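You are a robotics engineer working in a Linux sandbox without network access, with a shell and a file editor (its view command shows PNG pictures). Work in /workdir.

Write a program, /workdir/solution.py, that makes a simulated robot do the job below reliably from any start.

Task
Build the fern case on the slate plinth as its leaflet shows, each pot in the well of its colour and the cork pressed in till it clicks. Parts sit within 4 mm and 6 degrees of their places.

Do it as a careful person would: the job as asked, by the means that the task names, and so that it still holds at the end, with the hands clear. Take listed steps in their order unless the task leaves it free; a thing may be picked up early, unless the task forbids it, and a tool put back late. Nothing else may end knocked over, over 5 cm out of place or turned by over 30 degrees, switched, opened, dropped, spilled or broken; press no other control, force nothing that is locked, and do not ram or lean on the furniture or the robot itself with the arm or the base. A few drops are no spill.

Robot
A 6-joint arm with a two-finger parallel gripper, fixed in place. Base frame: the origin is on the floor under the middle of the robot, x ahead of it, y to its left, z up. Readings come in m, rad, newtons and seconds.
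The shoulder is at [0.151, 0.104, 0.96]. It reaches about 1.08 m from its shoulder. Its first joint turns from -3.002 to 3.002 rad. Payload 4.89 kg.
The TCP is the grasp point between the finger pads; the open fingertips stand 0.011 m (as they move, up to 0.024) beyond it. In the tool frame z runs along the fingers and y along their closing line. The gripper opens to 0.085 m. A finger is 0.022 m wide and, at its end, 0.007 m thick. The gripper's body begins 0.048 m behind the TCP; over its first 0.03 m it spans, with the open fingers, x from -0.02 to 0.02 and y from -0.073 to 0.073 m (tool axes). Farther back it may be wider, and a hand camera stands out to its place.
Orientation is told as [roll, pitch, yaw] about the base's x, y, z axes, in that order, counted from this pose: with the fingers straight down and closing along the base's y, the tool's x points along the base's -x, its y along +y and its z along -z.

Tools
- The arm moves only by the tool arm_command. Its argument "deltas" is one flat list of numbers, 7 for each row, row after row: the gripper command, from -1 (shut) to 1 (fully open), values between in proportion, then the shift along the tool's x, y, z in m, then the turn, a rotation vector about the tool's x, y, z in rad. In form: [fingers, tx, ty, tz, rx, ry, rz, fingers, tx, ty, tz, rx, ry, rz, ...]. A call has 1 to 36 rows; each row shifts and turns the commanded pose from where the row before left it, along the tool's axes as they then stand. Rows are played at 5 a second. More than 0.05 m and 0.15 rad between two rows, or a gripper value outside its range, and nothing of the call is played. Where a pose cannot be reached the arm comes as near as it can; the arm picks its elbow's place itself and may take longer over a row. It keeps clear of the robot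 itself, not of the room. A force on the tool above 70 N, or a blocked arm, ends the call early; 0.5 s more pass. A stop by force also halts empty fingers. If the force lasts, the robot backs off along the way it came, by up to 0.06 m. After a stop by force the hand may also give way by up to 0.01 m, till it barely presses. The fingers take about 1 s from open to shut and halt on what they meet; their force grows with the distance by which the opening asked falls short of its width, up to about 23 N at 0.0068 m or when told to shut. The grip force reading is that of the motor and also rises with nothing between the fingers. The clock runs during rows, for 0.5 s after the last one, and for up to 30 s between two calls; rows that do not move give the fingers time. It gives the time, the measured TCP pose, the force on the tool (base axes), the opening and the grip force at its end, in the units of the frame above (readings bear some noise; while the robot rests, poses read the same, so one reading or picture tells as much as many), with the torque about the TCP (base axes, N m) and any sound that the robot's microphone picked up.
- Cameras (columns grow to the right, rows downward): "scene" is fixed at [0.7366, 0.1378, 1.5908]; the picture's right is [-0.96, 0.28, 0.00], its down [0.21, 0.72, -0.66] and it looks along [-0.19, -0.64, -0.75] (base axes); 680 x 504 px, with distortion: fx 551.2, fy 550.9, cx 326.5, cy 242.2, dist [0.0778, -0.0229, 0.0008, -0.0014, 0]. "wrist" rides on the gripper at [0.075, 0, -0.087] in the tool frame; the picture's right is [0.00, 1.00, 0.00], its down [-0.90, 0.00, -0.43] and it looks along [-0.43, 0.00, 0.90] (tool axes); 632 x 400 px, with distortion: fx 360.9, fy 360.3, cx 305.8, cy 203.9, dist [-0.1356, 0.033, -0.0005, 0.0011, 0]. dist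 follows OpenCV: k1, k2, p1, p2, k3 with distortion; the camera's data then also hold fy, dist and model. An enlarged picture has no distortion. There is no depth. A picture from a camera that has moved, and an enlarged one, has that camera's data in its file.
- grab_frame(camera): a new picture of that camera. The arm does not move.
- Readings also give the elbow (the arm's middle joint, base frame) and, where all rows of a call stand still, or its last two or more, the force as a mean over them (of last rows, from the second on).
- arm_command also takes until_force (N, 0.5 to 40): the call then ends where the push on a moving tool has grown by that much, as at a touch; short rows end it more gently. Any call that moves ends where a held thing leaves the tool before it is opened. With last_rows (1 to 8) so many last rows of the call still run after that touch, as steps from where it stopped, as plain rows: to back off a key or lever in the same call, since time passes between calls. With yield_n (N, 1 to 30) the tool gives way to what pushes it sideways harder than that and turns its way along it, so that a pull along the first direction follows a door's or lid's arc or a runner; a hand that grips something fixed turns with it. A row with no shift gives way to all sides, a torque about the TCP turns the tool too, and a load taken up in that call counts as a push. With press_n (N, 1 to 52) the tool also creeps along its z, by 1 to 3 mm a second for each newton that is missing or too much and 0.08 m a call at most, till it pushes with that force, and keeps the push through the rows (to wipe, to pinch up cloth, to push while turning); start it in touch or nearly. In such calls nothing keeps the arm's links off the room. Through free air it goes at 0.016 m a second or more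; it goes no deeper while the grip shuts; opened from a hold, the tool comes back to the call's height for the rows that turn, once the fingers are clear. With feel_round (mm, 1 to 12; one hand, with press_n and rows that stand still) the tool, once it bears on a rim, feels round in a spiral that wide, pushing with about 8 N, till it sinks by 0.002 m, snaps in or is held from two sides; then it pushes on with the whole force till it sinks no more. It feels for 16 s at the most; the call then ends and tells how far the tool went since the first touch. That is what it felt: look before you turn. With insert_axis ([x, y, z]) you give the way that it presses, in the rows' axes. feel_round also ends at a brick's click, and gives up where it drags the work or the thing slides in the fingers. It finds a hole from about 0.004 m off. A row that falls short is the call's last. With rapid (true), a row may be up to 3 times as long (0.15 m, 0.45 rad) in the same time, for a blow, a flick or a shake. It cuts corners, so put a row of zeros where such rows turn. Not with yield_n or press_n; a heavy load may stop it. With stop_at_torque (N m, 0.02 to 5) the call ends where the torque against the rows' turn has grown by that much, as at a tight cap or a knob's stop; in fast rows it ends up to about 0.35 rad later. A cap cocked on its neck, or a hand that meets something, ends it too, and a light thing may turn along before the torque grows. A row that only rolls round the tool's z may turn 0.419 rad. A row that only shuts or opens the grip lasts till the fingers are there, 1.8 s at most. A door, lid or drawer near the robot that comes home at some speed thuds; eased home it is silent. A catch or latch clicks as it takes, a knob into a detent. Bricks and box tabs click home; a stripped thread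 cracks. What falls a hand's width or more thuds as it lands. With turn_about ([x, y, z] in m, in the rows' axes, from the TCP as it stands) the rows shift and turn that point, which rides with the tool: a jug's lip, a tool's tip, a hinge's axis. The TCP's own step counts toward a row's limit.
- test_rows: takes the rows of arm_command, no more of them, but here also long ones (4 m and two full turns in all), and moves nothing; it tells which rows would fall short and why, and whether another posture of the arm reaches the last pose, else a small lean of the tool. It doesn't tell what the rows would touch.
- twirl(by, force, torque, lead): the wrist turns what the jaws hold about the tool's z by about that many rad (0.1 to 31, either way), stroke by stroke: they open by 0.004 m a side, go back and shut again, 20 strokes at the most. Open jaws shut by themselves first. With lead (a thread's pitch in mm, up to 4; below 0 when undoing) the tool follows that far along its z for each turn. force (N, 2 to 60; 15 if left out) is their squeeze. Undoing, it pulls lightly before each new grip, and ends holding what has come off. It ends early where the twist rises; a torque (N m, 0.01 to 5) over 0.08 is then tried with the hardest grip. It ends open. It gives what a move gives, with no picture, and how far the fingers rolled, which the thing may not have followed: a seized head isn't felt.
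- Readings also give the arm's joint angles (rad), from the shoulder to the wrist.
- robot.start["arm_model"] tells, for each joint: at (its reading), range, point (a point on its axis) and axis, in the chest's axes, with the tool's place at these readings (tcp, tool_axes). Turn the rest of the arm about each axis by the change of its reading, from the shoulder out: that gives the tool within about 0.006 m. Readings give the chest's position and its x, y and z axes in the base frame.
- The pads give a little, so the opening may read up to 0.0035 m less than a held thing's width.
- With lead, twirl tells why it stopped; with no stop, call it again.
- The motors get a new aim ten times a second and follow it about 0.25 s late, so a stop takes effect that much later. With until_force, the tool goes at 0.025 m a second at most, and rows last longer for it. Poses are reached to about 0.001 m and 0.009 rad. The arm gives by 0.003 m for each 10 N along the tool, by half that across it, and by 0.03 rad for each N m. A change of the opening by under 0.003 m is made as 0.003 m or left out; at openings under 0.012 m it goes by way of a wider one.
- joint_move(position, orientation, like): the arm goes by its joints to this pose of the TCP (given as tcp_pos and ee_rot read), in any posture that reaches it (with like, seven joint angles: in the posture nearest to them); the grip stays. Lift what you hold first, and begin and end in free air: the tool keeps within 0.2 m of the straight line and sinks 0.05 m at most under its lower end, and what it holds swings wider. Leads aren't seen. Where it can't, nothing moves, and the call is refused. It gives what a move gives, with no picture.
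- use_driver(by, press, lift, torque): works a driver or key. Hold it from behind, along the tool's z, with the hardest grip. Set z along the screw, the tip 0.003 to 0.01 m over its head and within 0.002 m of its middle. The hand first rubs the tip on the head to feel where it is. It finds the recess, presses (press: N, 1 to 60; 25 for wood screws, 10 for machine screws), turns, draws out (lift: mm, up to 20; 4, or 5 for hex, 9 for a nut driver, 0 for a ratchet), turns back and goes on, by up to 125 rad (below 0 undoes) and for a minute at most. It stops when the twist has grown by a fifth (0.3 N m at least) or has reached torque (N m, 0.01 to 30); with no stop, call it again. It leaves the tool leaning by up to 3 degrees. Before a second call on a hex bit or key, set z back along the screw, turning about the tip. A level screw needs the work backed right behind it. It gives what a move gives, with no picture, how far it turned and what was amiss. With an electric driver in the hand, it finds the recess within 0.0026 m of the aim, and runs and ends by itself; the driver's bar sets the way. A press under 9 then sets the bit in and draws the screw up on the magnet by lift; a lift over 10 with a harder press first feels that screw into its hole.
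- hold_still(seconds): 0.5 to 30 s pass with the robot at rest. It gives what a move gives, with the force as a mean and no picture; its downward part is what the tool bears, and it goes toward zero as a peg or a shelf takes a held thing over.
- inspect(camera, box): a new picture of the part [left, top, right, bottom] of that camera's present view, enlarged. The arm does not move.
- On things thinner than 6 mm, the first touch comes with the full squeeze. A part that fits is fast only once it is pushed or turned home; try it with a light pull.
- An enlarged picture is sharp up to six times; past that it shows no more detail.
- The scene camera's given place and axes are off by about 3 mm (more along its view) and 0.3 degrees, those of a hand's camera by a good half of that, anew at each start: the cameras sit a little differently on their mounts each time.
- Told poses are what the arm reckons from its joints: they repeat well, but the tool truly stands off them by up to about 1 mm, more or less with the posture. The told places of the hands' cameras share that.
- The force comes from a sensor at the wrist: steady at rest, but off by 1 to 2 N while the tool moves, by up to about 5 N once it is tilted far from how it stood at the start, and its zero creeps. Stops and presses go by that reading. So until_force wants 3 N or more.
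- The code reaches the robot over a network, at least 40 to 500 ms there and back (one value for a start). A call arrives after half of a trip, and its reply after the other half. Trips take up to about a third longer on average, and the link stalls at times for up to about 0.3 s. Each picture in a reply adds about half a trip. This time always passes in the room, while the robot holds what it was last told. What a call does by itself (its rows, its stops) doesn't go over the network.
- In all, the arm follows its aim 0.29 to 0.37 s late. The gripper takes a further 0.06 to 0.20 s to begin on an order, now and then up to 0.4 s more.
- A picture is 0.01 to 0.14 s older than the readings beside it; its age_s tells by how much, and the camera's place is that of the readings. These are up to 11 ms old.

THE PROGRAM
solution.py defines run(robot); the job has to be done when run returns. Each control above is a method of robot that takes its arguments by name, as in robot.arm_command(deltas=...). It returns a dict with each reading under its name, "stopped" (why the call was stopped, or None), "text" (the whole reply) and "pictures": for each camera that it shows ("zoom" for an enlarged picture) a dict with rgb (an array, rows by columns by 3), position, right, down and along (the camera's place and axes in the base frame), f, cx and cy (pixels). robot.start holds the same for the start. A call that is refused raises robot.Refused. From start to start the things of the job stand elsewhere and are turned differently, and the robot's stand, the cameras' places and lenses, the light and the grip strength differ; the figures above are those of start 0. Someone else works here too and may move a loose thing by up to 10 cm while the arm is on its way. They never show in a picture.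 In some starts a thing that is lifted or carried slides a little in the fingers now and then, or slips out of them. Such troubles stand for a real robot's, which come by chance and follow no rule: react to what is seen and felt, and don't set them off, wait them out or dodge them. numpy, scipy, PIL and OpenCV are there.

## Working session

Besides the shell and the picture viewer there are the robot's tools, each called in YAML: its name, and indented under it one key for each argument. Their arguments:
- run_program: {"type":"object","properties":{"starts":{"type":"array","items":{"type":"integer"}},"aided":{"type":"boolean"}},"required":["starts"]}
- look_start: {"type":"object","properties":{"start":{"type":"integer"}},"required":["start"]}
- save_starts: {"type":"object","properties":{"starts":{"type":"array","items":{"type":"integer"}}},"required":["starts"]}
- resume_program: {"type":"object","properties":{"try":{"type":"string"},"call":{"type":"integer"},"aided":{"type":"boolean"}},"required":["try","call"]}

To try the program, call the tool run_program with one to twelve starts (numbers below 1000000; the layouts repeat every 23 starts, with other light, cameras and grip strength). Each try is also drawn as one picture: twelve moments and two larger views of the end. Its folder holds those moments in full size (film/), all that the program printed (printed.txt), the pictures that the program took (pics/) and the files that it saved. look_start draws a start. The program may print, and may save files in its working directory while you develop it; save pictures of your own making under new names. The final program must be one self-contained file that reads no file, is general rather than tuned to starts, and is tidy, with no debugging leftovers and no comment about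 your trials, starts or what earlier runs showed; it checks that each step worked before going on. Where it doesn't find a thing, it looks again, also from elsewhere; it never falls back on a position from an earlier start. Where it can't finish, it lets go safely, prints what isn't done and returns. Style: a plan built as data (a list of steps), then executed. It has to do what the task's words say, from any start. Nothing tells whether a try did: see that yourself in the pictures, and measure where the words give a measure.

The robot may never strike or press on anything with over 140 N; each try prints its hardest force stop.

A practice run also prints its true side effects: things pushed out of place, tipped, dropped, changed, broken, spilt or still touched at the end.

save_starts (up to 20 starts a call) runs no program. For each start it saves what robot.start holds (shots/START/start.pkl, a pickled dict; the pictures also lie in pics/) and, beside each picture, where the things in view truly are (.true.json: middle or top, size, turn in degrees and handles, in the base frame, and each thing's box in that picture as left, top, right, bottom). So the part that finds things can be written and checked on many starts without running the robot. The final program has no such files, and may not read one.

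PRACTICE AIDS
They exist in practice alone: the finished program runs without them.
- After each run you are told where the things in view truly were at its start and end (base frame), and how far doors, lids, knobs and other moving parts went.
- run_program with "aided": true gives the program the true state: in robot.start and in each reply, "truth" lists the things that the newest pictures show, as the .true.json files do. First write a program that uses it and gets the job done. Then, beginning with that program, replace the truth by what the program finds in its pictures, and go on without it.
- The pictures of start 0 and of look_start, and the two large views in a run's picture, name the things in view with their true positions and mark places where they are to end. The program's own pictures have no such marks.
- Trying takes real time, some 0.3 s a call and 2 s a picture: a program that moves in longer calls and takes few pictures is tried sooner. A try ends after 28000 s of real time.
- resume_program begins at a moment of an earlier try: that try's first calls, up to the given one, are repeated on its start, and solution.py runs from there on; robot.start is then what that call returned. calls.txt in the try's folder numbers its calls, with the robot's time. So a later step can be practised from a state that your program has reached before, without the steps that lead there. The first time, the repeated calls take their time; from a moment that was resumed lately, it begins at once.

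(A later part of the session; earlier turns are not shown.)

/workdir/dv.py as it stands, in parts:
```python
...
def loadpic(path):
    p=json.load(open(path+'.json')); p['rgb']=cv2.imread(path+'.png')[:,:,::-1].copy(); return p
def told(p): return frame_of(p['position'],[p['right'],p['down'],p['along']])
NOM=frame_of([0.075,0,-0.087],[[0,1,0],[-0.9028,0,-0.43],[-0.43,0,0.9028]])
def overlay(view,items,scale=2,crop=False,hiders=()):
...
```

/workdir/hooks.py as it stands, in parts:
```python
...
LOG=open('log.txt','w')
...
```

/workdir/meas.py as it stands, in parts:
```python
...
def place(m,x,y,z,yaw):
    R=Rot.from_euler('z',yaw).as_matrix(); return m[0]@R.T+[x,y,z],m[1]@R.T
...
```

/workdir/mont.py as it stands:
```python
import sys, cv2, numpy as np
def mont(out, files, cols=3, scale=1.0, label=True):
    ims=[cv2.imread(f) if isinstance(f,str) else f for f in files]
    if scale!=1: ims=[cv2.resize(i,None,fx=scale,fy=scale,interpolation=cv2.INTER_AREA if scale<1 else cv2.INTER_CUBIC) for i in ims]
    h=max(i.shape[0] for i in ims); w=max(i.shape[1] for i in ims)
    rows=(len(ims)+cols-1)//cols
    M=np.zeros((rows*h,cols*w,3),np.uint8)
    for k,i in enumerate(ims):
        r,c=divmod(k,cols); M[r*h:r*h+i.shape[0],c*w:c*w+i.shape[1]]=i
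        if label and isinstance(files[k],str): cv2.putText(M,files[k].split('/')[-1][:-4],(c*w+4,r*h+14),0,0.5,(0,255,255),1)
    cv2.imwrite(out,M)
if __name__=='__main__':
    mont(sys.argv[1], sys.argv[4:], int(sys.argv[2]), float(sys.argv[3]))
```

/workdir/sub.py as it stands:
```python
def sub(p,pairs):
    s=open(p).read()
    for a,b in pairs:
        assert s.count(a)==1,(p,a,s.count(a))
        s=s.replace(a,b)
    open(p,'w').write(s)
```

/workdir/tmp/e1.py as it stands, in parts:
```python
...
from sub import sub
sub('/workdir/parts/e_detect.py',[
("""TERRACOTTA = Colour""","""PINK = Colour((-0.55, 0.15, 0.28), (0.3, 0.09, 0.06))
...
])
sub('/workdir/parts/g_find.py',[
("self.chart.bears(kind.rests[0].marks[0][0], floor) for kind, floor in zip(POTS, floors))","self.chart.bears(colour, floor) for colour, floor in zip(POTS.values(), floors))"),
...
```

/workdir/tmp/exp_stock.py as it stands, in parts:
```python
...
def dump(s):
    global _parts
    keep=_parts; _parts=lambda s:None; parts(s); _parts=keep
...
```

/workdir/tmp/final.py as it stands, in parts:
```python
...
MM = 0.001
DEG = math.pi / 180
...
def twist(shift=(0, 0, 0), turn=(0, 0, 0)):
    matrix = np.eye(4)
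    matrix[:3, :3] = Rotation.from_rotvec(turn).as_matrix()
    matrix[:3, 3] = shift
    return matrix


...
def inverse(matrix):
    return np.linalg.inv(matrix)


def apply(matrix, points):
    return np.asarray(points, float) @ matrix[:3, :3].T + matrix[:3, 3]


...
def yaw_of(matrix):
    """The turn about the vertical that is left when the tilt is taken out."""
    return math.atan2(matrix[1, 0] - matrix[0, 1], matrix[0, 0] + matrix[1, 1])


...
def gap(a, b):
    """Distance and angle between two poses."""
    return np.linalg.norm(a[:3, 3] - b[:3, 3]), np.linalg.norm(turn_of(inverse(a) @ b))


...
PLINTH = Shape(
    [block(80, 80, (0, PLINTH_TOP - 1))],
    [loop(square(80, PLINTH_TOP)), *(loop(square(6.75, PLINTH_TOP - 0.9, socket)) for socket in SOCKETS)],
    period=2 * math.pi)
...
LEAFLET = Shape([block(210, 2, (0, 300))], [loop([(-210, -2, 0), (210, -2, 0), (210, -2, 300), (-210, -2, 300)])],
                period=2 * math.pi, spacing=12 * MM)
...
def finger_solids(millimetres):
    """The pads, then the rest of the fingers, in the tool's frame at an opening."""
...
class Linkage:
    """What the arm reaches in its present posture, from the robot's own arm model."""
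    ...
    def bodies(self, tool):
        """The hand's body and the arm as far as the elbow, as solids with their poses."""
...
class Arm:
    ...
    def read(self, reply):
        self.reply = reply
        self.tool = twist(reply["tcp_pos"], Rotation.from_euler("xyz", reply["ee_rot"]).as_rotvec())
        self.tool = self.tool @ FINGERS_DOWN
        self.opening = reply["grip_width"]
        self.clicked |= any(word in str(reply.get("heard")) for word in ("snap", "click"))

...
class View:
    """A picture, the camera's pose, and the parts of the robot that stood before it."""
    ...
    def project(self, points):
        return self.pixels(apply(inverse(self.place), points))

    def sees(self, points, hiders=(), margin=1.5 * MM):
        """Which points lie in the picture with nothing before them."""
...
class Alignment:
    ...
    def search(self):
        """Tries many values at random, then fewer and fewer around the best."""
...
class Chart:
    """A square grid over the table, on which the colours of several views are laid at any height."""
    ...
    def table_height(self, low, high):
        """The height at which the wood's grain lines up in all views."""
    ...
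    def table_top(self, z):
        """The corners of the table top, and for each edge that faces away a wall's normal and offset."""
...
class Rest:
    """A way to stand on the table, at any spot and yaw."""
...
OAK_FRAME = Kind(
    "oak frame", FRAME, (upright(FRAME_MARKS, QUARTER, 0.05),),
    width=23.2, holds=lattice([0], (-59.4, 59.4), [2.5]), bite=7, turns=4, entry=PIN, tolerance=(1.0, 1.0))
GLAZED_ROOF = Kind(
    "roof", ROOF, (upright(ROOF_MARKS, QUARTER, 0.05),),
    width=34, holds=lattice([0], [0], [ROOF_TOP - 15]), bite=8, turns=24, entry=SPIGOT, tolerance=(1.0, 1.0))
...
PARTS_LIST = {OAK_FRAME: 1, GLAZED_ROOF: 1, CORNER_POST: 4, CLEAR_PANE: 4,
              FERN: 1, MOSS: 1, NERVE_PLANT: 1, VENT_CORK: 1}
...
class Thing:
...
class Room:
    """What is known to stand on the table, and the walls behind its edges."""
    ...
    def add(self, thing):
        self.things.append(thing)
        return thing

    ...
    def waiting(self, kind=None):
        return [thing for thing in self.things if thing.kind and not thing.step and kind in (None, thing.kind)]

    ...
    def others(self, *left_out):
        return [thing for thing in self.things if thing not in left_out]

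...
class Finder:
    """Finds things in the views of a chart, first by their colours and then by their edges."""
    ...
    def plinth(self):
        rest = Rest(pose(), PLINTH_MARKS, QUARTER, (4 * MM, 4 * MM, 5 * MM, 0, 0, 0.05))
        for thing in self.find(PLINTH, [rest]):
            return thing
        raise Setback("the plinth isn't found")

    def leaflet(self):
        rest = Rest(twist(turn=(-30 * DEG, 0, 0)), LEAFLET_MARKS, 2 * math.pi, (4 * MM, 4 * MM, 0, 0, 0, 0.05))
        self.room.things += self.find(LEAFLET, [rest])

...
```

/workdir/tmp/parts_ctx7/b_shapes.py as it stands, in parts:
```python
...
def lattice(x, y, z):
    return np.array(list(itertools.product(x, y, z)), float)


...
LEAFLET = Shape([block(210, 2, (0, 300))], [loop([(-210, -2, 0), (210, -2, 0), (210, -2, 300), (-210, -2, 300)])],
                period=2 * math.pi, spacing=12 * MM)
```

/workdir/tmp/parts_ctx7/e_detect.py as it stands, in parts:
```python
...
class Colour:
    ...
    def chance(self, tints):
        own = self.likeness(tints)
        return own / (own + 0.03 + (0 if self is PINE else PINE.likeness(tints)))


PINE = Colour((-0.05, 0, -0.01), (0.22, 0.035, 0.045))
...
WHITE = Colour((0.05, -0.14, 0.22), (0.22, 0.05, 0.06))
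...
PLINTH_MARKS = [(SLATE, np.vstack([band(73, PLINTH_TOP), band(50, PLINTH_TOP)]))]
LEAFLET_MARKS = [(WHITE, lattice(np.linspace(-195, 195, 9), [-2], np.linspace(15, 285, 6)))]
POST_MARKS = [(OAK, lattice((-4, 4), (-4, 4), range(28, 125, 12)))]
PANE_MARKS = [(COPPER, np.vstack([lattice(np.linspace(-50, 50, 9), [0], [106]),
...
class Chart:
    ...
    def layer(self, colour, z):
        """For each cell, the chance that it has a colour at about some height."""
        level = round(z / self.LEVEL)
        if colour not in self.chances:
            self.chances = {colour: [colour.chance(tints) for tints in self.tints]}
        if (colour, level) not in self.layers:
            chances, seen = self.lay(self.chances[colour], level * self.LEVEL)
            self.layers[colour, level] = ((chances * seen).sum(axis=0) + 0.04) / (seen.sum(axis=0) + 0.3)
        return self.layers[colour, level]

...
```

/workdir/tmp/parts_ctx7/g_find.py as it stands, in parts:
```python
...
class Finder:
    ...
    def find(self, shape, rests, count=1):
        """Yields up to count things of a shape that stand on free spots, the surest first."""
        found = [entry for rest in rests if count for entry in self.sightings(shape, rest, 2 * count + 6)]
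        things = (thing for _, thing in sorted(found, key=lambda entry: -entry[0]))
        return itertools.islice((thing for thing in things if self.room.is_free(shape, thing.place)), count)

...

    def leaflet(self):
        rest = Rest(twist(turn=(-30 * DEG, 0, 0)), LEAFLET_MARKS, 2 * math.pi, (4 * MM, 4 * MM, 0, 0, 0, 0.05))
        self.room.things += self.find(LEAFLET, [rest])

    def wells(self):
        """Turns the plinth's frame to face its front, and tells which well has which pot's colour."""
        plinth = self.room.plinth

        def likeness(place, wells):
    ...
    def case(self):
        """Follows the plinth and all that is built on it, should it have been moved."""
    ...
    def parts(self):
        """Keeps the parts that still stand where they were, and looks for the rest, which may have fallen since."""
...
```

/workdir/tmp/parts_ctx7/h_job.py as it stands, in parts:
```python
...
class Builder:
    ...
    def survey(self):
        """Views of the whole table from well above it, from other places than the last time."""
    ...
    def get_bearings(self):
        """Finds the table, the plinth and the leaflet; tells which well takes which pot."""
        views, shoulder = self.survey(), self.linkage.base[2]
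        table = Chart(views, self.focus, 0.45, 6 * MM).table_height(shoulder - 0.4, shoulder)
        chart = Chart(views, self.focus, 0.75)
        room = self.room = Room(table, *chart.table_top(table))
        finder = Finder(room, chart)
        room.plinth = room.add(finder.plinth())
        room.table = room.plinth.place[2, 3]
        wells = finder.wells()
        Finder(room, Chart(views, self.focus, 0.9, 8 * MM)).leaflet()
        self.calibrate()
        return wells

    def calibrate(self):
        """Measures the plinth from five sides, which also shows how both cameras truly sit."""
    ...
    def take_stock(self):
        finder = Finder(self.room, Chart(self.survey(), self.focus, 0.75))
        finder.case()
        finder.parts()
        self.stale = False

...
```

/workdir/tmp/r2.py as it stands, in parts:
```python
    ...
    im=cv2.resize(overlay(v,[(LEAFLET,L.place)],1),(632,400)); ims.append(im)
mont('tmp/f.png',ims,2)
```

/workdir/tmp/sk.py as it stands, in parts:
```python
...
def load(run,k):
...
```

```bash
cd /workdir && cat > tmp/lf.py <<'E'
# first surveys of all runs, rebuilt from their pictures
exec(open('/workdir/dv.py').read())
import os,re
np.set_printoptions(precision=3,suppress=True,linewidth=160)
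LINK=Linkage(pickle.load(open('/workdir/shots/0/start.pkl','rb')))
def firsts():
    for dd in sorted(glob.glob('/workdir/runs/0[12][0-9]_*')):
        fs=sorted(f for f in glob.glob(dd+'/pics/*.png') if '/000_' not in f)
        fs=sorted(fs,key=lambda f:int(f.split('/')[-1].split('_')[0]))[:8]
        if [f[-9:-4] for f in fs]==['wrist','scene','wrist','wrist','wrist','scene','wrist','wrist'] and dd[-11:]!='026_start43': yield dd.split('/')[-1],fs
def views_of(run,fs):
    p0=loadpic(f'/workdir/runs/{run}/pics/000_wrist'); s0=loadpic(f'/workdir/runs/{run}/pics/000_scene'); vs=[]
    for f in fs:
        p=loadpic(f[:-4])
        if 'wrist' in f:
            tool=told(p)@inverse(NOM); fing=[(s,tool) for s in finger_solids(85)]; vs.append(View(p,told(p),fing))
        else: vs.append(View(p,told(p),fing+LINK.bodies(tool)))
    return vs
def setup(run,fs):
    vs=views_of(run,fs); c=f'/workdir/tmp/lf_{run}.pkl'
    if not os.path.exists(c):
        eye,along=vs[1].place[:3,3],vs[1].place[:3,2]; focus=eye+along*(LINK.base[2]-0.2-eye[2])/along[2]
        table=Chart(vs,focus,0.45,6*MM).table_height(LINK.base[2]-0.4,LINK.base[2]); chart=Chart(vs,focus,0.75)
        room=Room(table,*chart.table_top(table)); pl=Finder(room,chart).plinth()
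        pickle.dump((focus,pl.place,room.outline,room.walls),open(c,'wb'))
    focus,pl,outline,walls=pickle.load(open(c,'rb'))
    room=Room(pl[2,3],outline,walls); room.plinth=room.add(Thing(PLINTH,pl))
    return room,vs,focus
if __name__=='__main__':
    _m=measure; LOG=[]
    def measure(shape,place,*a):
        f=_m(shape,place,*a)
        if shape is LEAFLET: P=f.motion@place; LOG.append((sys._getframe(1).f_locals['score'],f.support,f.count,apply(P,shape.middle),yaw_of(P)/DEG))
        return f
    for i,(run,fs) in enumerate(firsts()):
        if i%2!=int(sys.argv[1]) or (len(sys.argv)>2 and not re.search(sys.argv[2],run)): continue
        room,vs,focus=setup(run,fs); LOG.clear(); t0=time.process_time()
        Finder(room,Chart(vs,focus,0.9,8*MM)).leaflet()
        L=[t for t in room.things if t.shape is LEAFLET]
        o=sorted(range(len(LOG)),key=lambda k:-LOG[k][0]*LOG[k][1]**2)
        print(run,'L%d'%(int(run.split('start')[1])%23),len(L),'%.0fs'%(time.process_time()-t0),' | '.join('#%d c%.2f s%.2f n%d %.3f %.3f y%.0f'%(k,*LOG[k][:3],*LOG[k][3][:2],LOG[k][4]) for k in o[:2]),flush=True)
E
(OMP_NUM_THREADS=1 python tmp/lf.py 0 > tmp/lf0.txt 2>&1 &  OMP_NUM_THREADS=1 python tmp/lf.py 1 > tmp/lf1.txt 2>&1; wait); cat tmp/lf0.txt tmp/lf1.txt | sort | awk '{print}' > tmp/lf_old.txt; wc -l tmp/lf_old.txt; cat tmp/lf_old.txt | cut -c1-110
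```

```text
88 tmp/lf_old.txt
014_start46 L0 1 1s #0 c0.46 s0.83 n431 0.821 -0.677 y-137 | #2 c0.36 s0.29 n175 0.835 -0.556 y21
014_start47 L1 1 1s #0 c0.42 s0.84 n470 0.847 -0.625 y-136 | #3 c0.36 s0.65 n472 0.837 -0.628 y-134
014_start49 L3 1 1s #0 c0.45 s0.84 n520 0.782 -0.541 y-126 | #2 c0.38 s0.51 n486 0.825 -0.482 y-126
014_start50 L4 1 1s #0 c0.53 s0.95 n420 0.827 -0.663 y-130 | #1 c0.43 s0.60 n411 0.876 -0.605 y-130
014_start51 L5 1 1s #0 c0.46 s0.86 n488 0.821 -0.664 y-128 | #4 c0.35 s0.54 n465 0.770 -0.728 y-128
014_start52 L6 1 1s #0 c0.44 s0.87 n473 0.857 -0.639 y-142 | #1 c0.42 s0.62 n412 0.917 -0.592 y-141
014_start53 L7 1 1s #0 c0.47 s0.94 n435 0.863 -0.688 y-133 | #1 c0.42 s0.61 n413 0.913 -0.633 y-133
014_start54 L8 1 1s #0 c0.47 s0.89 n435 0.930 -0.488 y-129 | #3 c0.35 s0.52 n478 0.861 -0.575 y-128
014_start55 L9 1 1s #0 c0.47 s0.81 n447 0.889 -0.522 y-137 | #7 c0.34 s0.37 n446 0.893 -0.463 y-139
014_start56 L10 1 1s #0 c0.43 s0.82 n503 0.713 -0.704 y-135 | #3 c0.38 s0.48 n505 0.764 -0.653 y-135
014_start57 L11 1 1s #0 c0.44 s0.92 n451 0.873 -0.591 y-132 | #1 c0.42 s0.60 n413 0.922 -0.536 y-132
014_start71 L2 1 1s #0 c0.52 s0.78 n470 0.836 -0.688 y-132 | #1 c0.42 s0.47 n144 0.876 -0.752 y21
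015_start69 L0 1 1s #0 c0.44 s0.96 n484 0.821 -0.683 y-137 | #7 c0.36 s0.55 n484 0.796 -0.707 y-137
015_start70 L1 1 1s #3 c0.39 s0.89 n488 0.844 -0.612 y-136 | #5 c0.36 s0.55 n454 0.927 -0.540 y-136
015_start72 L3 1 1s #0 c0.55 s0.74 n484 0.781 -0.543 y-126 | #3 c0.39 s0.53 n466 0.824 -0.483 y-126
015_start73 L4 1 1s #0 c0.46 s0.94 n468 0.827 -0.660 y-130 | #2 c0.38 s0.33 n493 0.820 -0.580 y-136
015_start74 L5 1 1s #2 c0.38 s0.78 n488 0.816 -0.663 y-128 | #1 c0.40 s0.44 n459 0.863 -0.603 y-128
015_start75 L6 1 1s #0 c0.49 s0.96 n427 0.855 -0.640 y-142 | #6 c0.33 s0.32 n197 0.901 -0.472 y23
015_start76 L7 1 1s #0 c0.49 s0.80 n447 0.859 -0.687 y-131 | #1 c0.37 s0.26 n150 0.862 -0.579 y21
015_start94 L2 1 2s #0 c0.46 s0.83 n473 0.840 -0.692 y-132 | #3 c0.38 s0.52 n447 0.888 -0.638 y-132
016_start1 L1 1 1s #0 c0.42 s0.83 n464 0.846 -0.618 y-136 | #1 c0.33 s0.20 n349 0.848 -0.529 y-1
016_start4 L4 1 1s #0 c0.46 s0.80 n464 0.832 -0.659 y-129 | #3 c0.42 s0.58 n436 0.879 -0.602 y-130
016_start69 L0 1 1s #0 c0.44 s0.96 n484 0.821 -0.683 y-137 | #3 c0.40 s0.36 n475 0.831 -0.656 y-138
016_start70 L1 1 1s #0 c0.41 s0.90 n487 0.843 -0.612 y-136 | #6 c0.35 s0.55 n453 0.927 -0.540 y-136
016_start77 L8 1 1s #0 c0.44 s0.77 n436 0.926 -0.483 y-128 | #1 c0.39 s0.21 n385 0.291 -0.654 y134
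016_start78 L9 1 1s #0 c0.47 s0.82 n501 0.891 -0.524 y-137 | #4 c0.35 s0.29 n194 0.958 -0.748 y-10
016_start79 L10 1 1s #0 c0.42 s0.92 n460 0.715 -0.701 y-134 | #5 c0.34 s0.57 n430 0.657 -0.760 y-134
016_start80 L11 1 1s #0 c0.44 s0.95 n457 0.878 -0.595 y-132 | #3 c0.39 s0.63 n432 0.926 -0.540 y-131
017_start92 L0 1 1s #0 c0.45 s0.78 n468 0.820 -0.685 y-137 | #5 c0.35 s0.32 n159 0.857 -0.748 y22
017_start95 L3 1 2s #2 c0.41 s0.84 n550 0.783 -0.539 y-126 | #0 c0.43 s0.49 n524 0.827 -0.479 y-126
017_start96 L4 1 1s #1 c0.39 s0.61 n472 0.826 -0.667 y-130 | #2 c0.37 s0.38 n480 0.873 -0.611 y-130
017_start97 L5 1 1s #0 c0.45 s0.87 n467 0.817 -0.658 y-128 | #1 c0.35 s0.20 n316 0.383 -1.037 y133
017_start98 L6 1 1s #0 c0.49 s0.90 n458 0.858 -0.642 y-142 | #1 c0.39 s0.54 n447 0.795 -0.692 y-141
017_start99 L7 1 1s #0 c0.48 s0.78 n428 0.865 -0.686 y-133 | #3 c0.33 s0.30 n138 0.902 -0.740 y24
018_start100 L8 1 1s #0 c0.47 s0.89 n444 0.929 -0.487 y-129 | #1 c0.40 s0.62 n392 0.977 -0.428 y-128
018_start101 L9 1 1s #0 c0.43 s0.81 n499 0.892 -0.524 y-137 | #3 c0.37 s0.46 n513 0.833 -0.579 y-137
018_start102 L10 1 1s #0 c0.45 s0.86 n504 0.714 -0.709 y-135 | #2 c0.38 s0.60 n469 0.766 -0.656 y-135
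018_start103 L11 1 1s #1 c0.40 s0.57 n466 0.926 -0.537 y-131 | #7 c0.30 s0.36 n422 0.833 -0.551 y-131
018_start115 L0 1 1s #0 c0.50 s0.92 n428 0.824 -0.683 y-137 | #2 c0.40 s0.64 n377 0.878 -0.634 y-137
018_start93 L1 1 1s #1 c0.38 s0.83 n453 0.842 -0.619 y-136 | #2 c0.38 s0.52 n447 0.817 -0.644 y-136
019_start100 L8 1 1s #0 c0.46 s0.88 n446 0.929 -0.487 y-129 | #2 c0.39 s0.62 n393 0.977 -0.428 y-129
019_start101 L9 1 1s #0 c0.43 s0.81 n495 0.892 -0.524 y-137 | #3 c0.37 s0.46 n512 0.833 -0.579 y-137
019_start102 L10 1 1s #0 c0.45 s0.86 n504 0.714 -0.709 y-135 | #2 c0.38 s0.60 n469 0.766 -0.655 y-135
019_start103 L11 1 1s #1 c0.39 s0.57 n465 0.927 -0.537 y-131 | #7 c0.31 s0.56 n405 0.972 -0.486 y-132
019_start115 L0 1 1s #0 c0.49 s0.92 n431 0.824 -0.683 y-137 | #1 c0.43 s0.64 n377 0.878 -0.634 y-137
020_start102 L10 1 1s #0 c0.45 s0.86 n501 0.714 -0.709 y-135 | #3 c0.36 s0.21 n367 0.752 -0.678 y-39
020_start115 L0 1 1s #0 c0.50 s0.92 n430 0.824 -0.683 y-137 | #2 c0.40 s0.64 n378 0.878 -0.634 y-137
020_start116 L1 1 1s #0 c0.45 s0.82 n462 0.848 -0.621 y-136 | #7 c0.37 s0.50 n470 0.902 -0.576 y-138
020_start118 L3 1 1s #0 c0.43 s0.91 n544 0.780 -0.538 y-126 | #4 c0.31 s0.55 n532 0.715 -0.628 y-126
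020_start119 L4 1 1s #0 c0.53 s0.80 n467 0.831 -0.660 y-130 | #6 c0.35 s0.44 n409 0.743 -0.766 y-130
020_start121 L6 1 1s #0 c0.47 s0.82 n470 0.857 -0.639 y-140 | #6 c0.33 s0.55 n382 0.941 -0.569 y-141
021_start117 L2 1 1s #0 c0.43 s0.84 n458 0.841 -0.692 y-132 | #1 c0.40 s0.24 n311 0.465 -1.010 y134
021_start120 L5 1 1s #0 c0.50 s0.90 n438 0.819 -0.662 y-128 | #3 c0.37 s0.24 n153 0.809 -0.543 y30
021_start122 L7 1 1s #0 c0.46 s0.93 n438 0.866 -0.687 y-133 | #4 c0.37 s0.34 n160 0.884 -0.586 y22
021_start123 L8 1 1s #0 c0.44 s0.74 n490 0.927 -0.480 y-128 | #1 c0.37 s0.33 n459 0.900 -0.456 y-142
021_start124 L9 1 1s #0 c0.47 s0.76 n460 0.892 -0.518 y-136 | #4 c0.36 s0.33 n174 0.900 -0.531 y33
021_start125 L10 1 1s #0 c0.43 s0.90 n402 0.713 -0.703 y-135 | #1 c0.40 s0.56 n361 0.661 -0.758 y-134
021_start126 L11 1 1s #0 c0.47 s0.94 n439 0.876 -0.594 y-132 | #2 c0.44 s0.52 n450 0.834 -0.642 y-132
021_start138 L0 0 1s #0 c0.42 s0.55 n183 0.686 -0.581 y42 | #3 c0.37 s0.33 n213 0.815 -0.555 y35
022_start12 L12 1 1s #0 c0.51 s0.77 n481 0.790 -0.546 y-146 | #1 c0.43 s0.53 n424 0.852 -0.502 y-145
022_start13 L13 1 1s #0 c0.45 s0.85 n494 0.790 -0.571 y-134 | #1 c0.41 s0.22 n357 0.196 -0.786 y135
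022_start14 L14 1 1s #0 c0.53 s0.82 n562 0.749 -0.563 y-141 | #4 c0.35 s0.49 n543 0.801 -0.509 y-141
022_start15 L15 1 1s #0 c0.46 s0.90 n494 0.774 -0.669 y-136 | #7 c0.33 s0.26 n282 0.786 -0.568 y18
022_start16 L16 1 1s #0 c0.44 s0.83 n473 0.812 -0.729 y-128 | #3 c0.40 s0.53 n458 0.856 -0.672 y-128
022_start17 L17 1 1s #0 c0.42 s0.77 n450 0.952 -0.587 y-135 | #4 c0.34 s0.51 n449 0.999 -0.524 y-135
023_start13 L13 1 1s #0 c0.46 s0.85 n496 0.790 -0.571 y-134 | #1 c0.41 s0.23 n356 0.179 -0.770 y135
023_start14 L14 1 1s #0 c0.53 s0.82 n560 0.749 -0.563 y-141 | #4 c0.35 s0.48 n545 0.801 -0.509 y-141
023_start35 L12 1 1s #0 c0.42 s0.92 n555 0.788 -0.546 y-145 | #2 c0.40 s0.58 n518 0.848 -0.502 y-144
023_start36 L13 1 1s #0 c0.48 s0.73 n470 0.793 -0.578 y-134 | #2 c0.35 s0.21 n388 0.328 -0.886 y135
023_start37 L14 1 1s #0 c0.43 s0.82 n543 0.753 -0.567 y-141 | #4 c0.33 s0.19 n305 0.270 -0.712 y135
023_start38 L15 1 1s #0 c0.42 s0.83 n492 0.770 -0.668 y-136 | #3 c0.36 s0.31 n233 0.718 -0.528 y41
023_start39 L16 1 1s #0 c0.44 s0.78 n439 0.812 -0.728 y-128 | #4 c0.30 s0.41 n416 0.727 -0.838 y-128
023_start40 L17 1 1s #0 c0.49 s0.83 n407 0.955 -0.589 y-135 | #2 c0.38 s0.24 n210 0.932 -0.478 y26
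024_start18 L18 1 1s #0 c0.40 s0.73 n496 0.736 -0.660 y-130 | #5 c0.31 s0.32 n566 0.756 -0.575 y-139
024_start19 L19 1 1s #0 c0.47 s0.83 n495 0.788 -0.590 y-139 | #5 c0.35 s0.33 n155 0.821 -0.646 y20
024_start20 L20 1 1s #0 c0.48 s0.76 n409 0.959 -0.665 y-126 | #1 c0.44 s0.59 n364 1.003 -0.606 y-126
024_start21 L21 1 1s #0 c0.42 s0.89 n468 0.752 -0.728 y-136 | #4 c0.33 s0.52 n451 0.857 -0.630 y-137
024_start22 L22 1 1s #0 c0.49 s0.84 n488 0.807 -0.640 y-142 | #1 c0.43 s0.51 n507 0.745 -0.688 y-143
024_start59 L13 1 1s #0 c0.49 s0.89 n520 0.797 -0.578 y-134 | #2 c0.37 s0.28 n247 0.808 -0.514 y15
024_start60 L14 1 1s #0 c0.45 s0.69 n565 0.753 -0.562 y-141 | #4 c0.33 s0.46 n551 0.810 -0.515 y-141
025_start41 L18 1 1s #1 c0.41 s0.78 n470 0.728 -0.657 y-130 | #4 c0.36 s0.44 n454 0.678 -0.717 y-130
025_start42 L19 1 1s #0 c0.44 s0.88 n530 0.790 -0.590 y-138 | #2 c0.38 s0.53 n521 0.764 -0.613 y-138
025_start43 L20 1 1s #0 c0.44 s0.71 n166 0.834 -0.575 y53 | #4 c0.37 s0.27 n189 0.944 -0.548 y30
025_start44 L21 1 1s #0 c0.40 s0.90 n487 0.755 -0.728 y-137 | #2 c0.36 s0.59 n473 0.810 -0.677 y-137
025_start45 L22 1 1s #0 c0.48 s0.94 n489 0.803 -0.644 y-143 | #2 c0.41 s0.53 n503 0.777 -0.665 y-142
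025_start58 L12 1 1s #0 c0.45 s0.78 n537 0.794 -0.552 y-145 | #6 c0.36 s0.41 n570 0.722 -0.589 y-145
025_start61 L15 1 1s #0 c0.44 s0.95 n479 0.775 -0.669 y-136 | #1 c0.38 s0.26 n364 0.433 -0.986 y135
025_start62 L16 1 1s #0 c0.46 s0.89 n438 0.816 -0.724 y-127 | #6 c0.33 s0.37 n139 0.854 -0.777 y27
```

```bash
cd /workdir && python - <<'E'
from sub import sub
sub('parts/e_detect.py',[
("LEAFLET_MARKS = [(WHITE, lattice(np.linspace(-195, 195, 9), [-2], np.linspace(15, 285, 6)))]\n",
"""LEAFLET_MARKS = [(WHITE, lattice(np.linspace(-195, 195, 9), [-2], np.linspace(15, 285, 6))),
                 *((PINE, apply(inverse(LEAFLET_LEAN), lattice(x, y, [0]))) for x, y in (
                     (np.linspace(-195, 195, 9), [-20]), ([-235], (-10, 10, 30)), ([235], (-10, 10, 30))))]
"""),
("""        if colour not in self.chances:
            self.chances = {colour: [colour.chance(tints) for tints in self.tints]}
        if (colour, level) not in self.layers:
""","""        if (colour, level) not in self.layers:
            if colour not in self.chances:
                self.chances = {colour: [colour.chance(tints) for tints in self.tints]}
""")])
sub('parts/b_shapes.py',[("""                period=2 * math.pi, spacing=12 * MM)
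""","""                period=2 * math.pi, spacing=12 * MM)
LEAFLET_LEAN = twist(turn=(-30 * DEG, 0, 0))
""")])
sub('parts/g_find.py',[("Rest(twist(turn=(-30 * DEG, 0, 0)), LEAFLET_MARKS, 2 * math.pi, (4 * MM, 4 * MM, 0, 0, 0, 0.05))","Rest(LEAFLET_LEAN, LEAFLET_MARKS, 2 * math.pi, (4 * MM, 4 * MM, 0, 0, 0, 0.05))")])
E
cat > tmp/lfrun.sh <<'E'
cd /workdir; (OMP_NUM_THREADS=1 python tmp/lf.py 0 $1 > tmp/lf0.txt 2>&1 &  OMP_NUM_THREADS=1 python tmp/lf.py 1 $1 > tmp/lf1.txt 2>&1; wait); cat tmp/lf0.txt tmp/lf1.txt | sort > tmp/lf_new.txt
python - <<'F'
import re,numpy as np,collections
rows=[l.strip() for l in open('/workdir/tmp/lf_new.txt')]
ref=collections.defaultdict(list)
pat=r'#(\d+) c(\S+) s(\S+) n(\d+) (\S+) (\S+) y(\S+)'
for l in open('/workdir/tmp/lf_old.txt'):
    m=re.search(pat,l)
    if float(m[3])>.72: ref[l.split()[1]].append([float(m[5]),float(m[6])])
bad=0;R=[]
for l in rows:
    ms=re.findall(pat,l)
    if not ms: print(l); continue
    m=[float(x) for x in ms[0]]; e=np.linalg.norm(np.array(m[4:6])-np.median(ref[l.split()[1]],axis=0)); R.append(m[:3])
    if e>.015 or m[0]>0 or m[2]<.7 or l.split()[2]!='1': print('%3.0f'%(e*1e3),l)
print(len(rows),np.percentile(R,[0,10,50],axis=0))
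F
E
bash tmp/lfrun.sh
```

```text
  4 014_start55 L9 1 2s #2 c0.33 s0.81 n446 0.889 -0.522 y-137 | #5 c0.20 s0.56 n379 0.970 -0.445 y-137
  7 015_start70 L1 1 2s #3 c0.31 s0.89 n488 0.844 -0.612 y-136 | #7 c0.19 s0.57 n480 0.901 -0.565 y-136
  7 016_start70 L1 1 2s #2 c0.32 s0.90 n487 0.843 -0.612 y-136 | #5 c0.19 s0.57 n483 0.901 -0.564 y-136
  8 017_start96 L4 1 2s #0 c0.32 s0.61 n472 0.826 -0.667 y-130 | #5 c0.21 s0.42 n453 0.770 -0.734 y-124
  1 021_start138 L0 1 2s #1 c0.30 s0.91 n465 0.821 -0.684 y-137 | #4 c0.22 s0.91 n466 0.821 -0.684 y-137
  2 023_start35 L12 1 2s #2 c0.27 s0.92 n555 0.788 -0.546 y-145 | #4 c0.24 s0.58 n518 0.848 -0.503 y-145
  4 024_start60 L14 1 2s #0 c0.33 s0.69 n565 0.753 -0.562 y-141 | #2 c0.23 s0.46 n551 0.810 -0.515 y-141
  4 025_start41 L18 1 2s #1 c0.35 s0.78 n469 0.728 -0.657 y-130 | #3 c0.19 s0.40 n429 0.645 -0.771 y-130
  1 025_start61 L15 1 2s #1 c0.35 s0.95 n479 0.775 -0.669 y-136 | #4 c0.15 s0.47 n475 0.675 -0.765 y-136
88 [[0.   0.27 0.61]
 [0.   0.32 0.77]
 [0.   0.35 0.85]]
```

```bash
cd /workdir && python - <<'E'
from sub import sub
sub('parts/g_find.py',[("""    def leaflet(self):
        rest = Rest(LEAFLET_LEAN, LEAFLET_MARKS, 2 * math.pi, (4 * MM, 4 * MM, 0, 0, 0, 0.05))
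        self.room.things += self.find(LEAFLET, [rest])
""","""    def leaflet(self):
        \"\"\"Looks for the leaflet anew; if it isn't seen, it is still avoided where it last stood.\"\"\"
        room = self.room
        rest = Rest(LEAFLET_LEAN, LEAFLET_MARKS, 2 * math.pi, (4 * MM, 4 * MM, 0, 0, 0, 0.05))
        known = [thing for thing in room.things if thing.shape is LEAFLET]
        room.things = room.others(*known)
        room.things += list(self.find(LEAFLET, [rest])) or known
""")])
sub('parts/h_job.py',[("""        Finder(room, Chart(views, self.focus, 0.9, 8 * MM)).leaflet()
        self.calibrate()
        return wells
""","""        self.find_leaflet(views)
        self.calibrate()
        return wells

    def find_leaflet(self, views):
        Finder(self.room, Chart(views, self.focus, 0.9, 8 * MM)).leaflet()
"""),
("""        finder = Finder(self.room, Chart(self.survey(), self.focus, 0.75))
        finder.case()
""","""        views = self.survey()
        self.find_leaflet(views)
        finder = Finder(self.room, Chart(views, self.focus, 0.75))
        finder.case()
""")])
E
cat > tmp/pf.py <<'E'
exec(open('/workdir/tmp/lf.py').read().split("if __name__=='__main__'")[0])
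_m=measure; LOG=[]
def measure(shape,place,*a):
    f=_m(shape,place,*a); fr=sys._getframe(1); P=f.motion@place
    LOG.append((fr.f_locals['rest'],fr.f_locals['score'],f.support,f.count,P)); return f
out={}
for i,(run,fs) in enumerate(firsts()):
    if i%2!=int(sys.argv[1]) or (len(sys.argv)>2 and not re.search(sys.argv[2],run)): continue
    room,vs,focus=setup(run,fs); Finder(room,Chart(vs,focus,0.9,8*MM)).leaflet(); LOG.clear(); t0=time.process_time()
    Finder(room,Chart(vs,focus,0.75)).parts(); res={}
    for kind,n in PARTS_LIST.items():
        L=[l for l in LOG if l[0] is kind.rests[0]]; got=room.waiting(kind)
        win=[k for k,l in enumerate(L) if any(np.allclose(l[4],t.place) for t in got)]
        lose=[l for k,l in enumerate(L) if all(gap(l[4],t.place)[0]>0.012 for t in got)]
        res[kind.name]=dict(n=len(got),need=n,win=[(k,*L[k][1:4],*L[k][4][:2,3]) for k in win],lose=max([(l[1]*l[2]**2,l[1],l[2]) for l in lose],default=(0,0,0)))
    out[run]=res; print(run,'%.0fs'%(time.process_time()-t0),flush=True)
    pickle.dump(out,open(f'/workdir/tmp/pf{sys.argv[1]}.pkl','wb'))
E
(OMP_NUM_THREADS=1 python tmp/pf.py 0 > tmp/pf0.txt 2>&1 &  OMP_NUM_THREADS=1 python tmp/pf.py 1 > tmp/pf1.txt 2>&1; wait); tail -n 3 tmp/pf0.txt tmp/pf1.txt
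```

```text
Still running in the background as job /tmp/bash_jobs.1000/11568f603d91 (pid 8872).
```

```bash
cd /workdir && wc -l tmp/pf0.txt tmp/pf1.txt; tail -n 2 tmp/pf0.txt tmp/pf1.txt
```

```text
  41 tmp/pf0.txt
  41 tmp/pf1.txt
  82 total
==> tmp/pf0.txt <==
024_start59 26s
025_start41 22s

==> tmp/pf1.txt <==
024_start60 24s
025_start42 25s
```

```bash
cd /workdir && cat > tmp/pfs.py <<'E'
import pickle,numpy as np
o={**pickle.load(open('/workdir/tmp/pf0.pkl','rb')),**pickle.load(open('/workdir/tmp/pf1.pkl','rb'))}
print(len(o))
for kind in next(iter(o.values())):
    W=np.array([w for r in o.values() for w in r[kind]['win']])
    miss=[run for run,r in o.items() if r[kind]['n']<r[kind]['need']]
    ratio=sorted((min(w[1]*w[2]**2 for w in r[kind]['win'])/max(r[kind]['lose'][0],1e-4),run) for run,r in o.items() if r[kind]['win'])
    print(kind,'miss',miss,'rank max',W[:,0].max(),'col',np.percentile(W[:,1],[0,5,50]).round(2),'sup',np.percentile(W[:,2],[0,5,50]).round(2),'n',W[:,3].min(),'ratio',[(round(a,1),b) for a,b in ratio[:4]])
    for run,r in o.items():
        for w in r[kind]['win']:
            if w[2]<0.45 or w[1]<0.08 or w[0]>r[kind]['need']+2: print('     ',run,np.round(w,3))
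E
python tmp/pfs.py
```

```text
88
oak frame miss [] rank max 0.0 col [0.47 0.49 0.57] sup [0.53 0.56 0.66] n 1211.0 ratio [(np.float32(2.5), '025_start42'), (np.float32(2.6), '014_start46'), (np.float32(2.7), '015_start76'), (np.float32(2.7), '015_start73')]
roof miss ['017_start96'] rank max 0.0 col [0.47 0.5  0.55] sup [0.56 0.59 0.66] n 748.0 ratio [(np.float32(7.2), '023_start14'), (np.float32(7.2), '022_start14'), (np.float32(7.4), '024_start22'), (np.float32(8.0), '014_start55')]
corner post miss [] rank max 4.0 col [0.35 0.44 0.54] sup [0.43 0.48 0.55] n 250.0 ratio [(np.float32(1.0), '023_start14'), (np.float32(1.1), '022_start14'), (np.float32(1.4), '015_start70'), (np.float32(1.4), '016_start77')]
      014_start49 [ 3.00e+00  5.03e-01  4.37e-01  5.50e+02  6.55e-01 -9.40e-02]
      016_start77 [ 3.00e+00  4.96e-01  4.27e-01  7.46e+02  6.86e-01 -1.52e-01]
      021_start125 [ 1.00e+00  5.45e-01  4.32e-01  6.51e+02  6.17e-01 -2.15e-01]
      021_start125 [ 3.00e+00  5.40e-01  4.49e-01  6.87e+02  6.46e-01 -1.79e-01]
      025_start58 [ 2.00e+00  5.26e-01  4.27e-01  5.57e+02  6.40e-01 -1.01e-01]
      025_start58 [ 3.00e+00  5.13e-01  4.47e-01  5.46e+02  6.05e-01 -1.25e-01]
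pane miss [] rank max 7.0 col [0.27 0.36 0.49] sup [0.54 0.58 0.64] n 1059.0 ratio [(np.float32(1.7), '016_start77'), (np.float32(1.9), '015_start76'), (np.float32(1.9), '022_start17'), (np.float32(1.9), '021_start123')]
      016_start77 [ 7.000e+00  2.740e-01  5.820e-01  1.195e+03  8.830e-01 -1.680e-01]
fern pot miss [] rank max 0.0 col [0.21 0.25 0.32] sup [0.43 0.55 0.66] n 312.0 ratio [(np.float32(36.2), '017_start96'), (np.float32(83.7), '021_start122'), (np.float32(337.1), '021_start120'), (np.float32(389.6), '023_start37')]
      023_start37 [ 0.00e+00  2.06e-01  4.35e-01  4.57e+02  2.58e-01 -5.71e-01]
moss pot miss [] rank max 0.0 col [0.13 0.15 0.22] sup [0.51 0.56 0.66] n 324.0 ratio [(np.float32(1.8), '022_start17'), (np.float32(115.0), '017_start95'), (np.float32(124.3), '025_start41'), (np.float32(186.4), '016_start69')]
nerve plant pot miss [] rank max 0.0 col [0.06 0.08 0.14] sup [0.44 0.51 0.65] n 292.0 ratio [(np.float32(3.0), '022_start13'), (np.float32(3.4), '014_start71'), (np.float32(4.4), '023_start13'), (np.float32(4.4), '024_start60')]
      017_start96 [ 0.00e+00  6.20e-02  5.07e-01  4.33e+02  1.42e-01 -6.40e-01]
      023_start37 [ 0.00e+00  7.80e-02  4.42e-01  4.57e+02  4.49e-01 -2.19e-01]
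cork miss [] rank max 1.0 col [0.26 0.57 0.77] sup [0.36 0.38 0.5 ] n 151.0 ratio [(np.float32(0.4), '016_start77'), (np.float32(0.8), '021_start125'), (np.float32(0.9), '016_start1'), (np.float32(1.0), '017_start92')]
      015_start72 [ 0.00e+00  6.87e-01  3.95e-01  5.13e+02  5.74e-01 -7.03e-01]
      016_start77 [ 0.00e+00  6.01e-01  3.74e-01  5.94e+02  5.85e-01 -7.15e-01]
      017_start92 [ 0.00e+00  5.58e-01  4.04e-01  5.81e+02  3.48e-01 -8.74e-01]
      017_start96 [ 0.00e+00  5.44e-01  4.19e-01  6.11e+02  5.13e-01 -6.87e-01]
      018_start115 [ 0.00e+00  7.55e-01  4.18e-01  4.50e+02  3.51e-01 -8.75e-01]
      019_start115 [ 0.00e+00  7.58e-01  4.20e-01  4.52e+02  3.51e-01 -8.76e-01]
      020_start115 [ 0.00e+00  7.59e-01  4.32e-01  4.52e+02  3.51e-01 -8.75e-01]
      021_start123 [ 0.00e+00  6.89e-01  3.63e-01  4.95e+02  5.89e-01 -7.14e-01]
      022_start13 [ 0.00e+00  7.34e-01  3.98e-01  6.02e+02  6.17e-01 -8.03e-01]
      023_start14 [ 0.00e+00  5.65e-01  4.32e-01  5.33e+02  3.19e-01 -6.32e-01]
      023_start36 [ 0.00e+00  6.32e-01  4.14e-01  5.75e+02  6.13e-01 -8.03e-01]
      024_start59 [ 0.00e+00  7.42e-01  3.67e-01  5.95e+02  6.18e-01 -8.05e-01]
      025_start43 [ 0.00e+00  7.76e-01  4.45e-01  6.03e+02  4.54e-01 -7.77e-01]
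      025_start45 [ 0.00e+00  7.68e-01  4.40e-01  4.33e+02  4.03e-01 -8.81e-01]
      014_start71 [ 0.00e+00  6.58e-01  3.72e-01  5.01e+02  5.84e-01 -8.26e-01]
      016_start4 [ 0.00e+00  7.55e-01  4.36e-01  5.91e+02  5.21e-01 -6.82e-01]
      021_start117 [ 0.00e+00  7.06e-01  4.00e-01  5.38e+02  5.86e-01 -8.33e-01]
      021_start124 [ 0.00e+00  6.79e-01  4.18e-01  2.88e+02  2.04e-01 -5.84e-01]
      022_start14 [ 0.00e+00  5.67e-01  4.36e-01  5.31e+02  3.20e-01 -6.32e-01]
      023_start13 [ 0.00e+00  7.40e-01  4.10e-01  6.18e+02  6.17e-01 -8.03e-01]
      023_start37 [ 0.00e+00  6.07e-01  3.63e-01  5.30e+02  3.22e-01 -6.34e-01]
      024_start18 [ 0.00e+00  7.36e-01  4.11e-01  6.03e+02  4.24e-01 -7.64e-01]
      024_start20 [ 0.00e+00  7.90e-01  4.47e-01  4.96e+02  4.57e-01 -7.81e-01]
      024_start22 [ 0.00e+00  6.91e-01  4.33e-01  4.26e+02  4.06e-01 -8.77e-01]
```

```bash
cd /workdir && cat >> tmp/pfs.py <<'E'
print('----- outliers')
import collections
by=collections.defaultdict(list)
for run,r in o.items():
    for k,v in r.items(): by[int(run.split('start')[1])%23,k].append((run,np.array([w[4:6] for w in v['win']])))
for (L,k),vs in by.items():
    for run,P in vs:
        for p in P:
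            ds=[np.linalg.norm(Q-p,axis=1).min() for r2,Q in vs if r2.split('start')[1]!=run.split('start')[1] and len(Q)]
            if ds and min(ds)>0.012: print(run,k,p.round(3),round(min(ds),3))
print(o['017_start96']['roof'])
E
python tmp/pfs.py | sed -n '/outliers/,$p'; cat > tmp/r3.py <<'E'
exec(open('/workdir/tmp/lf.py').read().split("if __name__=='__main__'")[0])
_m=measure
def measure(shape,place,*a):
    f=_m(shape,place,*a); fr=sys._getframe(1); P=f.motion@place
    print('c%.2f s%.2f n%d'%(fr.f_locals['score'],f.support,f.count),P[:3,3]); return f
run,fs=[x for x in firsts() if x[0]==sys.argv[1]][0]
room,vs,focus=setup(run,fs); print(room.plinth.place[:3,3])
F=Finder(room,Chart(vs,focus,0.75))
for k in (OAK_FRAME,GLAZED_ROOF):
    for t in F.find(k.shape,k.rests[:1]): room.add(t); print(k.name,t.middle)
mont('tmp/f.png',[cv2.resize(overlay(v,[(t.shape,t.place) for t in room.things],1),(632,400)) for v in vs[2:6]],2)
E
python tmp/r3.py 017_start96
```

```text
----- outliers
022_start17 cork [1.053 0.03 ] 0.866
023_start40 cork [ 0.671 -0.746] 0.866
023_start14 corner post [ 0.335 -0.253] 0.263
022_start14 corner post [ 0.335 -0.253] 0.263
022_start12 corner post [ 0.662 -0.096] 0.021
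{'n': 0, 'need': 1, 'win': [], 'lose': (np.float32(0.03694068), np.float32(0.38352495), np.float32(0.31035277))}
[ 0.491 -0.388  0.739]
c0.52 s0.57 n1714 [ 0.36  -0.56   0.739]
c0.33 s0.16 n1340 [ 0.436 -0.887  0.739]
c0.24 s0.27 n1416 [ 0.459 -0.867  0.739]
c0.22 s0.22 n1741 [ 0.351 -0.593  0.739]
c0.18 s0.19 n2009 [ 0.653 -0.279  0.739]
c0.18 s0.17 n1841 [ 0.651 -0.225  0.739]
c0.18 s0.18 n2049 [ 0.699 -0.245  0.739]
c0.17 s0.15 n1714 [ 0.613 -0.222  0.739]
oak frame [ 0.36  -0.56   0.747]
c0.38 s0.31 n1026 [ 0.426 -0.902  0.739]
c0.18 s0.18 n1460 [ 0.658 -0.193  0.739]
c0.18 s0.20 n1464 [ 0.643 -0.207  0.739]
c0.18 s0.20 n1561 [ 0.882 -0.371  0.739]
c0.17 s0.20 n1417 [ 0.617 -0.225  0.739]
c0.17 s0.08 n1193 [ 0.484 -0.815  0.739]
c0.17 s0.23 n1523 [ 0.652 -0.23   0.739]
c0.17 s0.21 n1460 [ 0.686 -0.183  0.739]
```

View /workdir/tmp/f.png

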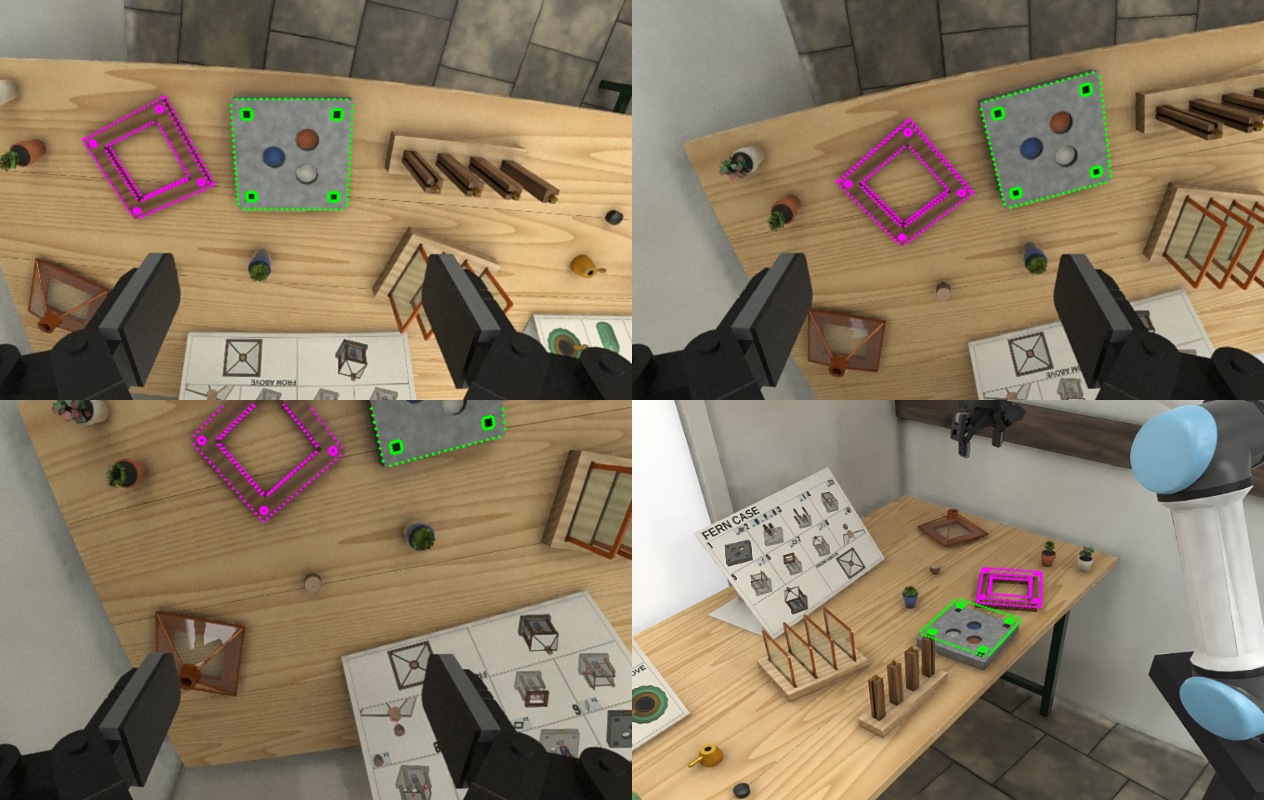

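```bash
cd /workdir && for r in 022_start17 023_start40; do echo $r; grep "cand.*CORK" runs/$r/log.txt | head -8; done; for r in 022_start14 023_start37; do echo $r; grep "cand.*POST" runs/$r/log.txt | head -7; done
cat > tmp/r4.py <<'E'
exec(open('/workdir/tmp/lf.py').read().split("if __name__=='__main__'")[0])
ims=[]
for name,P in (('022_start17',(1.053,0.03)),('022_start17',(0.671,-0.746)),('022_start14',(0.335,-0.253))):
    run,fs=[x for x in firsts() if x[0]==name][0]
    room,vs,focus=setup(run,fs); row=[]
    for v in vs:
        u=v.project(np.array([[*P,room.table+0.012]]))[0]
        im=cv2.getRectSubPix(v.image[:,:,::-1].astype(np.uint8),(64,64),tuple(map(float,u)))
        if not v.sees(np.array([[*P,room.table+0.012]])).all(): im//=4
        row.append(cv2.resize(im,(150,150),interpolation=cv2.INTER_CUBIC))
    ims.append(np.hstack(row))
cv2.imwrite('tmp/f.png',np.vstack(ims))
E
python tmp/r4.py
```

```text
022_start17
023_start40
   cand104 CORK col 0.83 sup 0.52 n 501 at 0.6701 -0.7464 0.7527 yaw 0.0
   cand105 CORK col 0.35 sup 0.11 n 137 at 0.8314 -0.7768 0.7527 yaw 0.0
   cand106 CORK col 0.27 sup 0.20 n 212 at 0.6775 -1.0589 0.7527 yaw 0.0
   cand107 CORK col 0.23 sup 0.12 n 126 at 0.8459 -0.8154 0.7527 yaw 0.0
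   cand108 CORK col 0.22 sup 0.62 n 176 at 1.0612 0.0348 0.7527 yaw 0.0
022_start14
023_start37
   cand035 POST col 0.62 sup 0.65 n 506 at 0.6883 -0.0416 0.8187 yaw -54.1
   cand040 POST col 0.55 sup 0.61 n 549 at 0.6075 -0.0997 0.8187 yaw -145.6
   cand045 POST col 0.55 sup 0.60 n 531 at 0.6481 -0.0704 0.8187 yaw -144.8
   cand050 POST col 0.53 sup 0.63 n 529 at 0.5668 -0.1289 0.8187 yaw 124.7
   cand055 POST col 0.37 sup 0.27 n 254 at 0.3270 -0.2625 0.8187 yaw -147.4
   cand060 POST col 0.35 sup 0.19 n 505 at 0.4253 -0.3511 0.8187 yaw 164.1
   cand065 POST col 0.27 sup 0.22 n 426 at 0.2977 -0.5483 0.8187 yaw -130.7grep: runs/022_start17/log.txt: No such file or directory
grep: runs/022_start14/log.txt: No such file or directory
```

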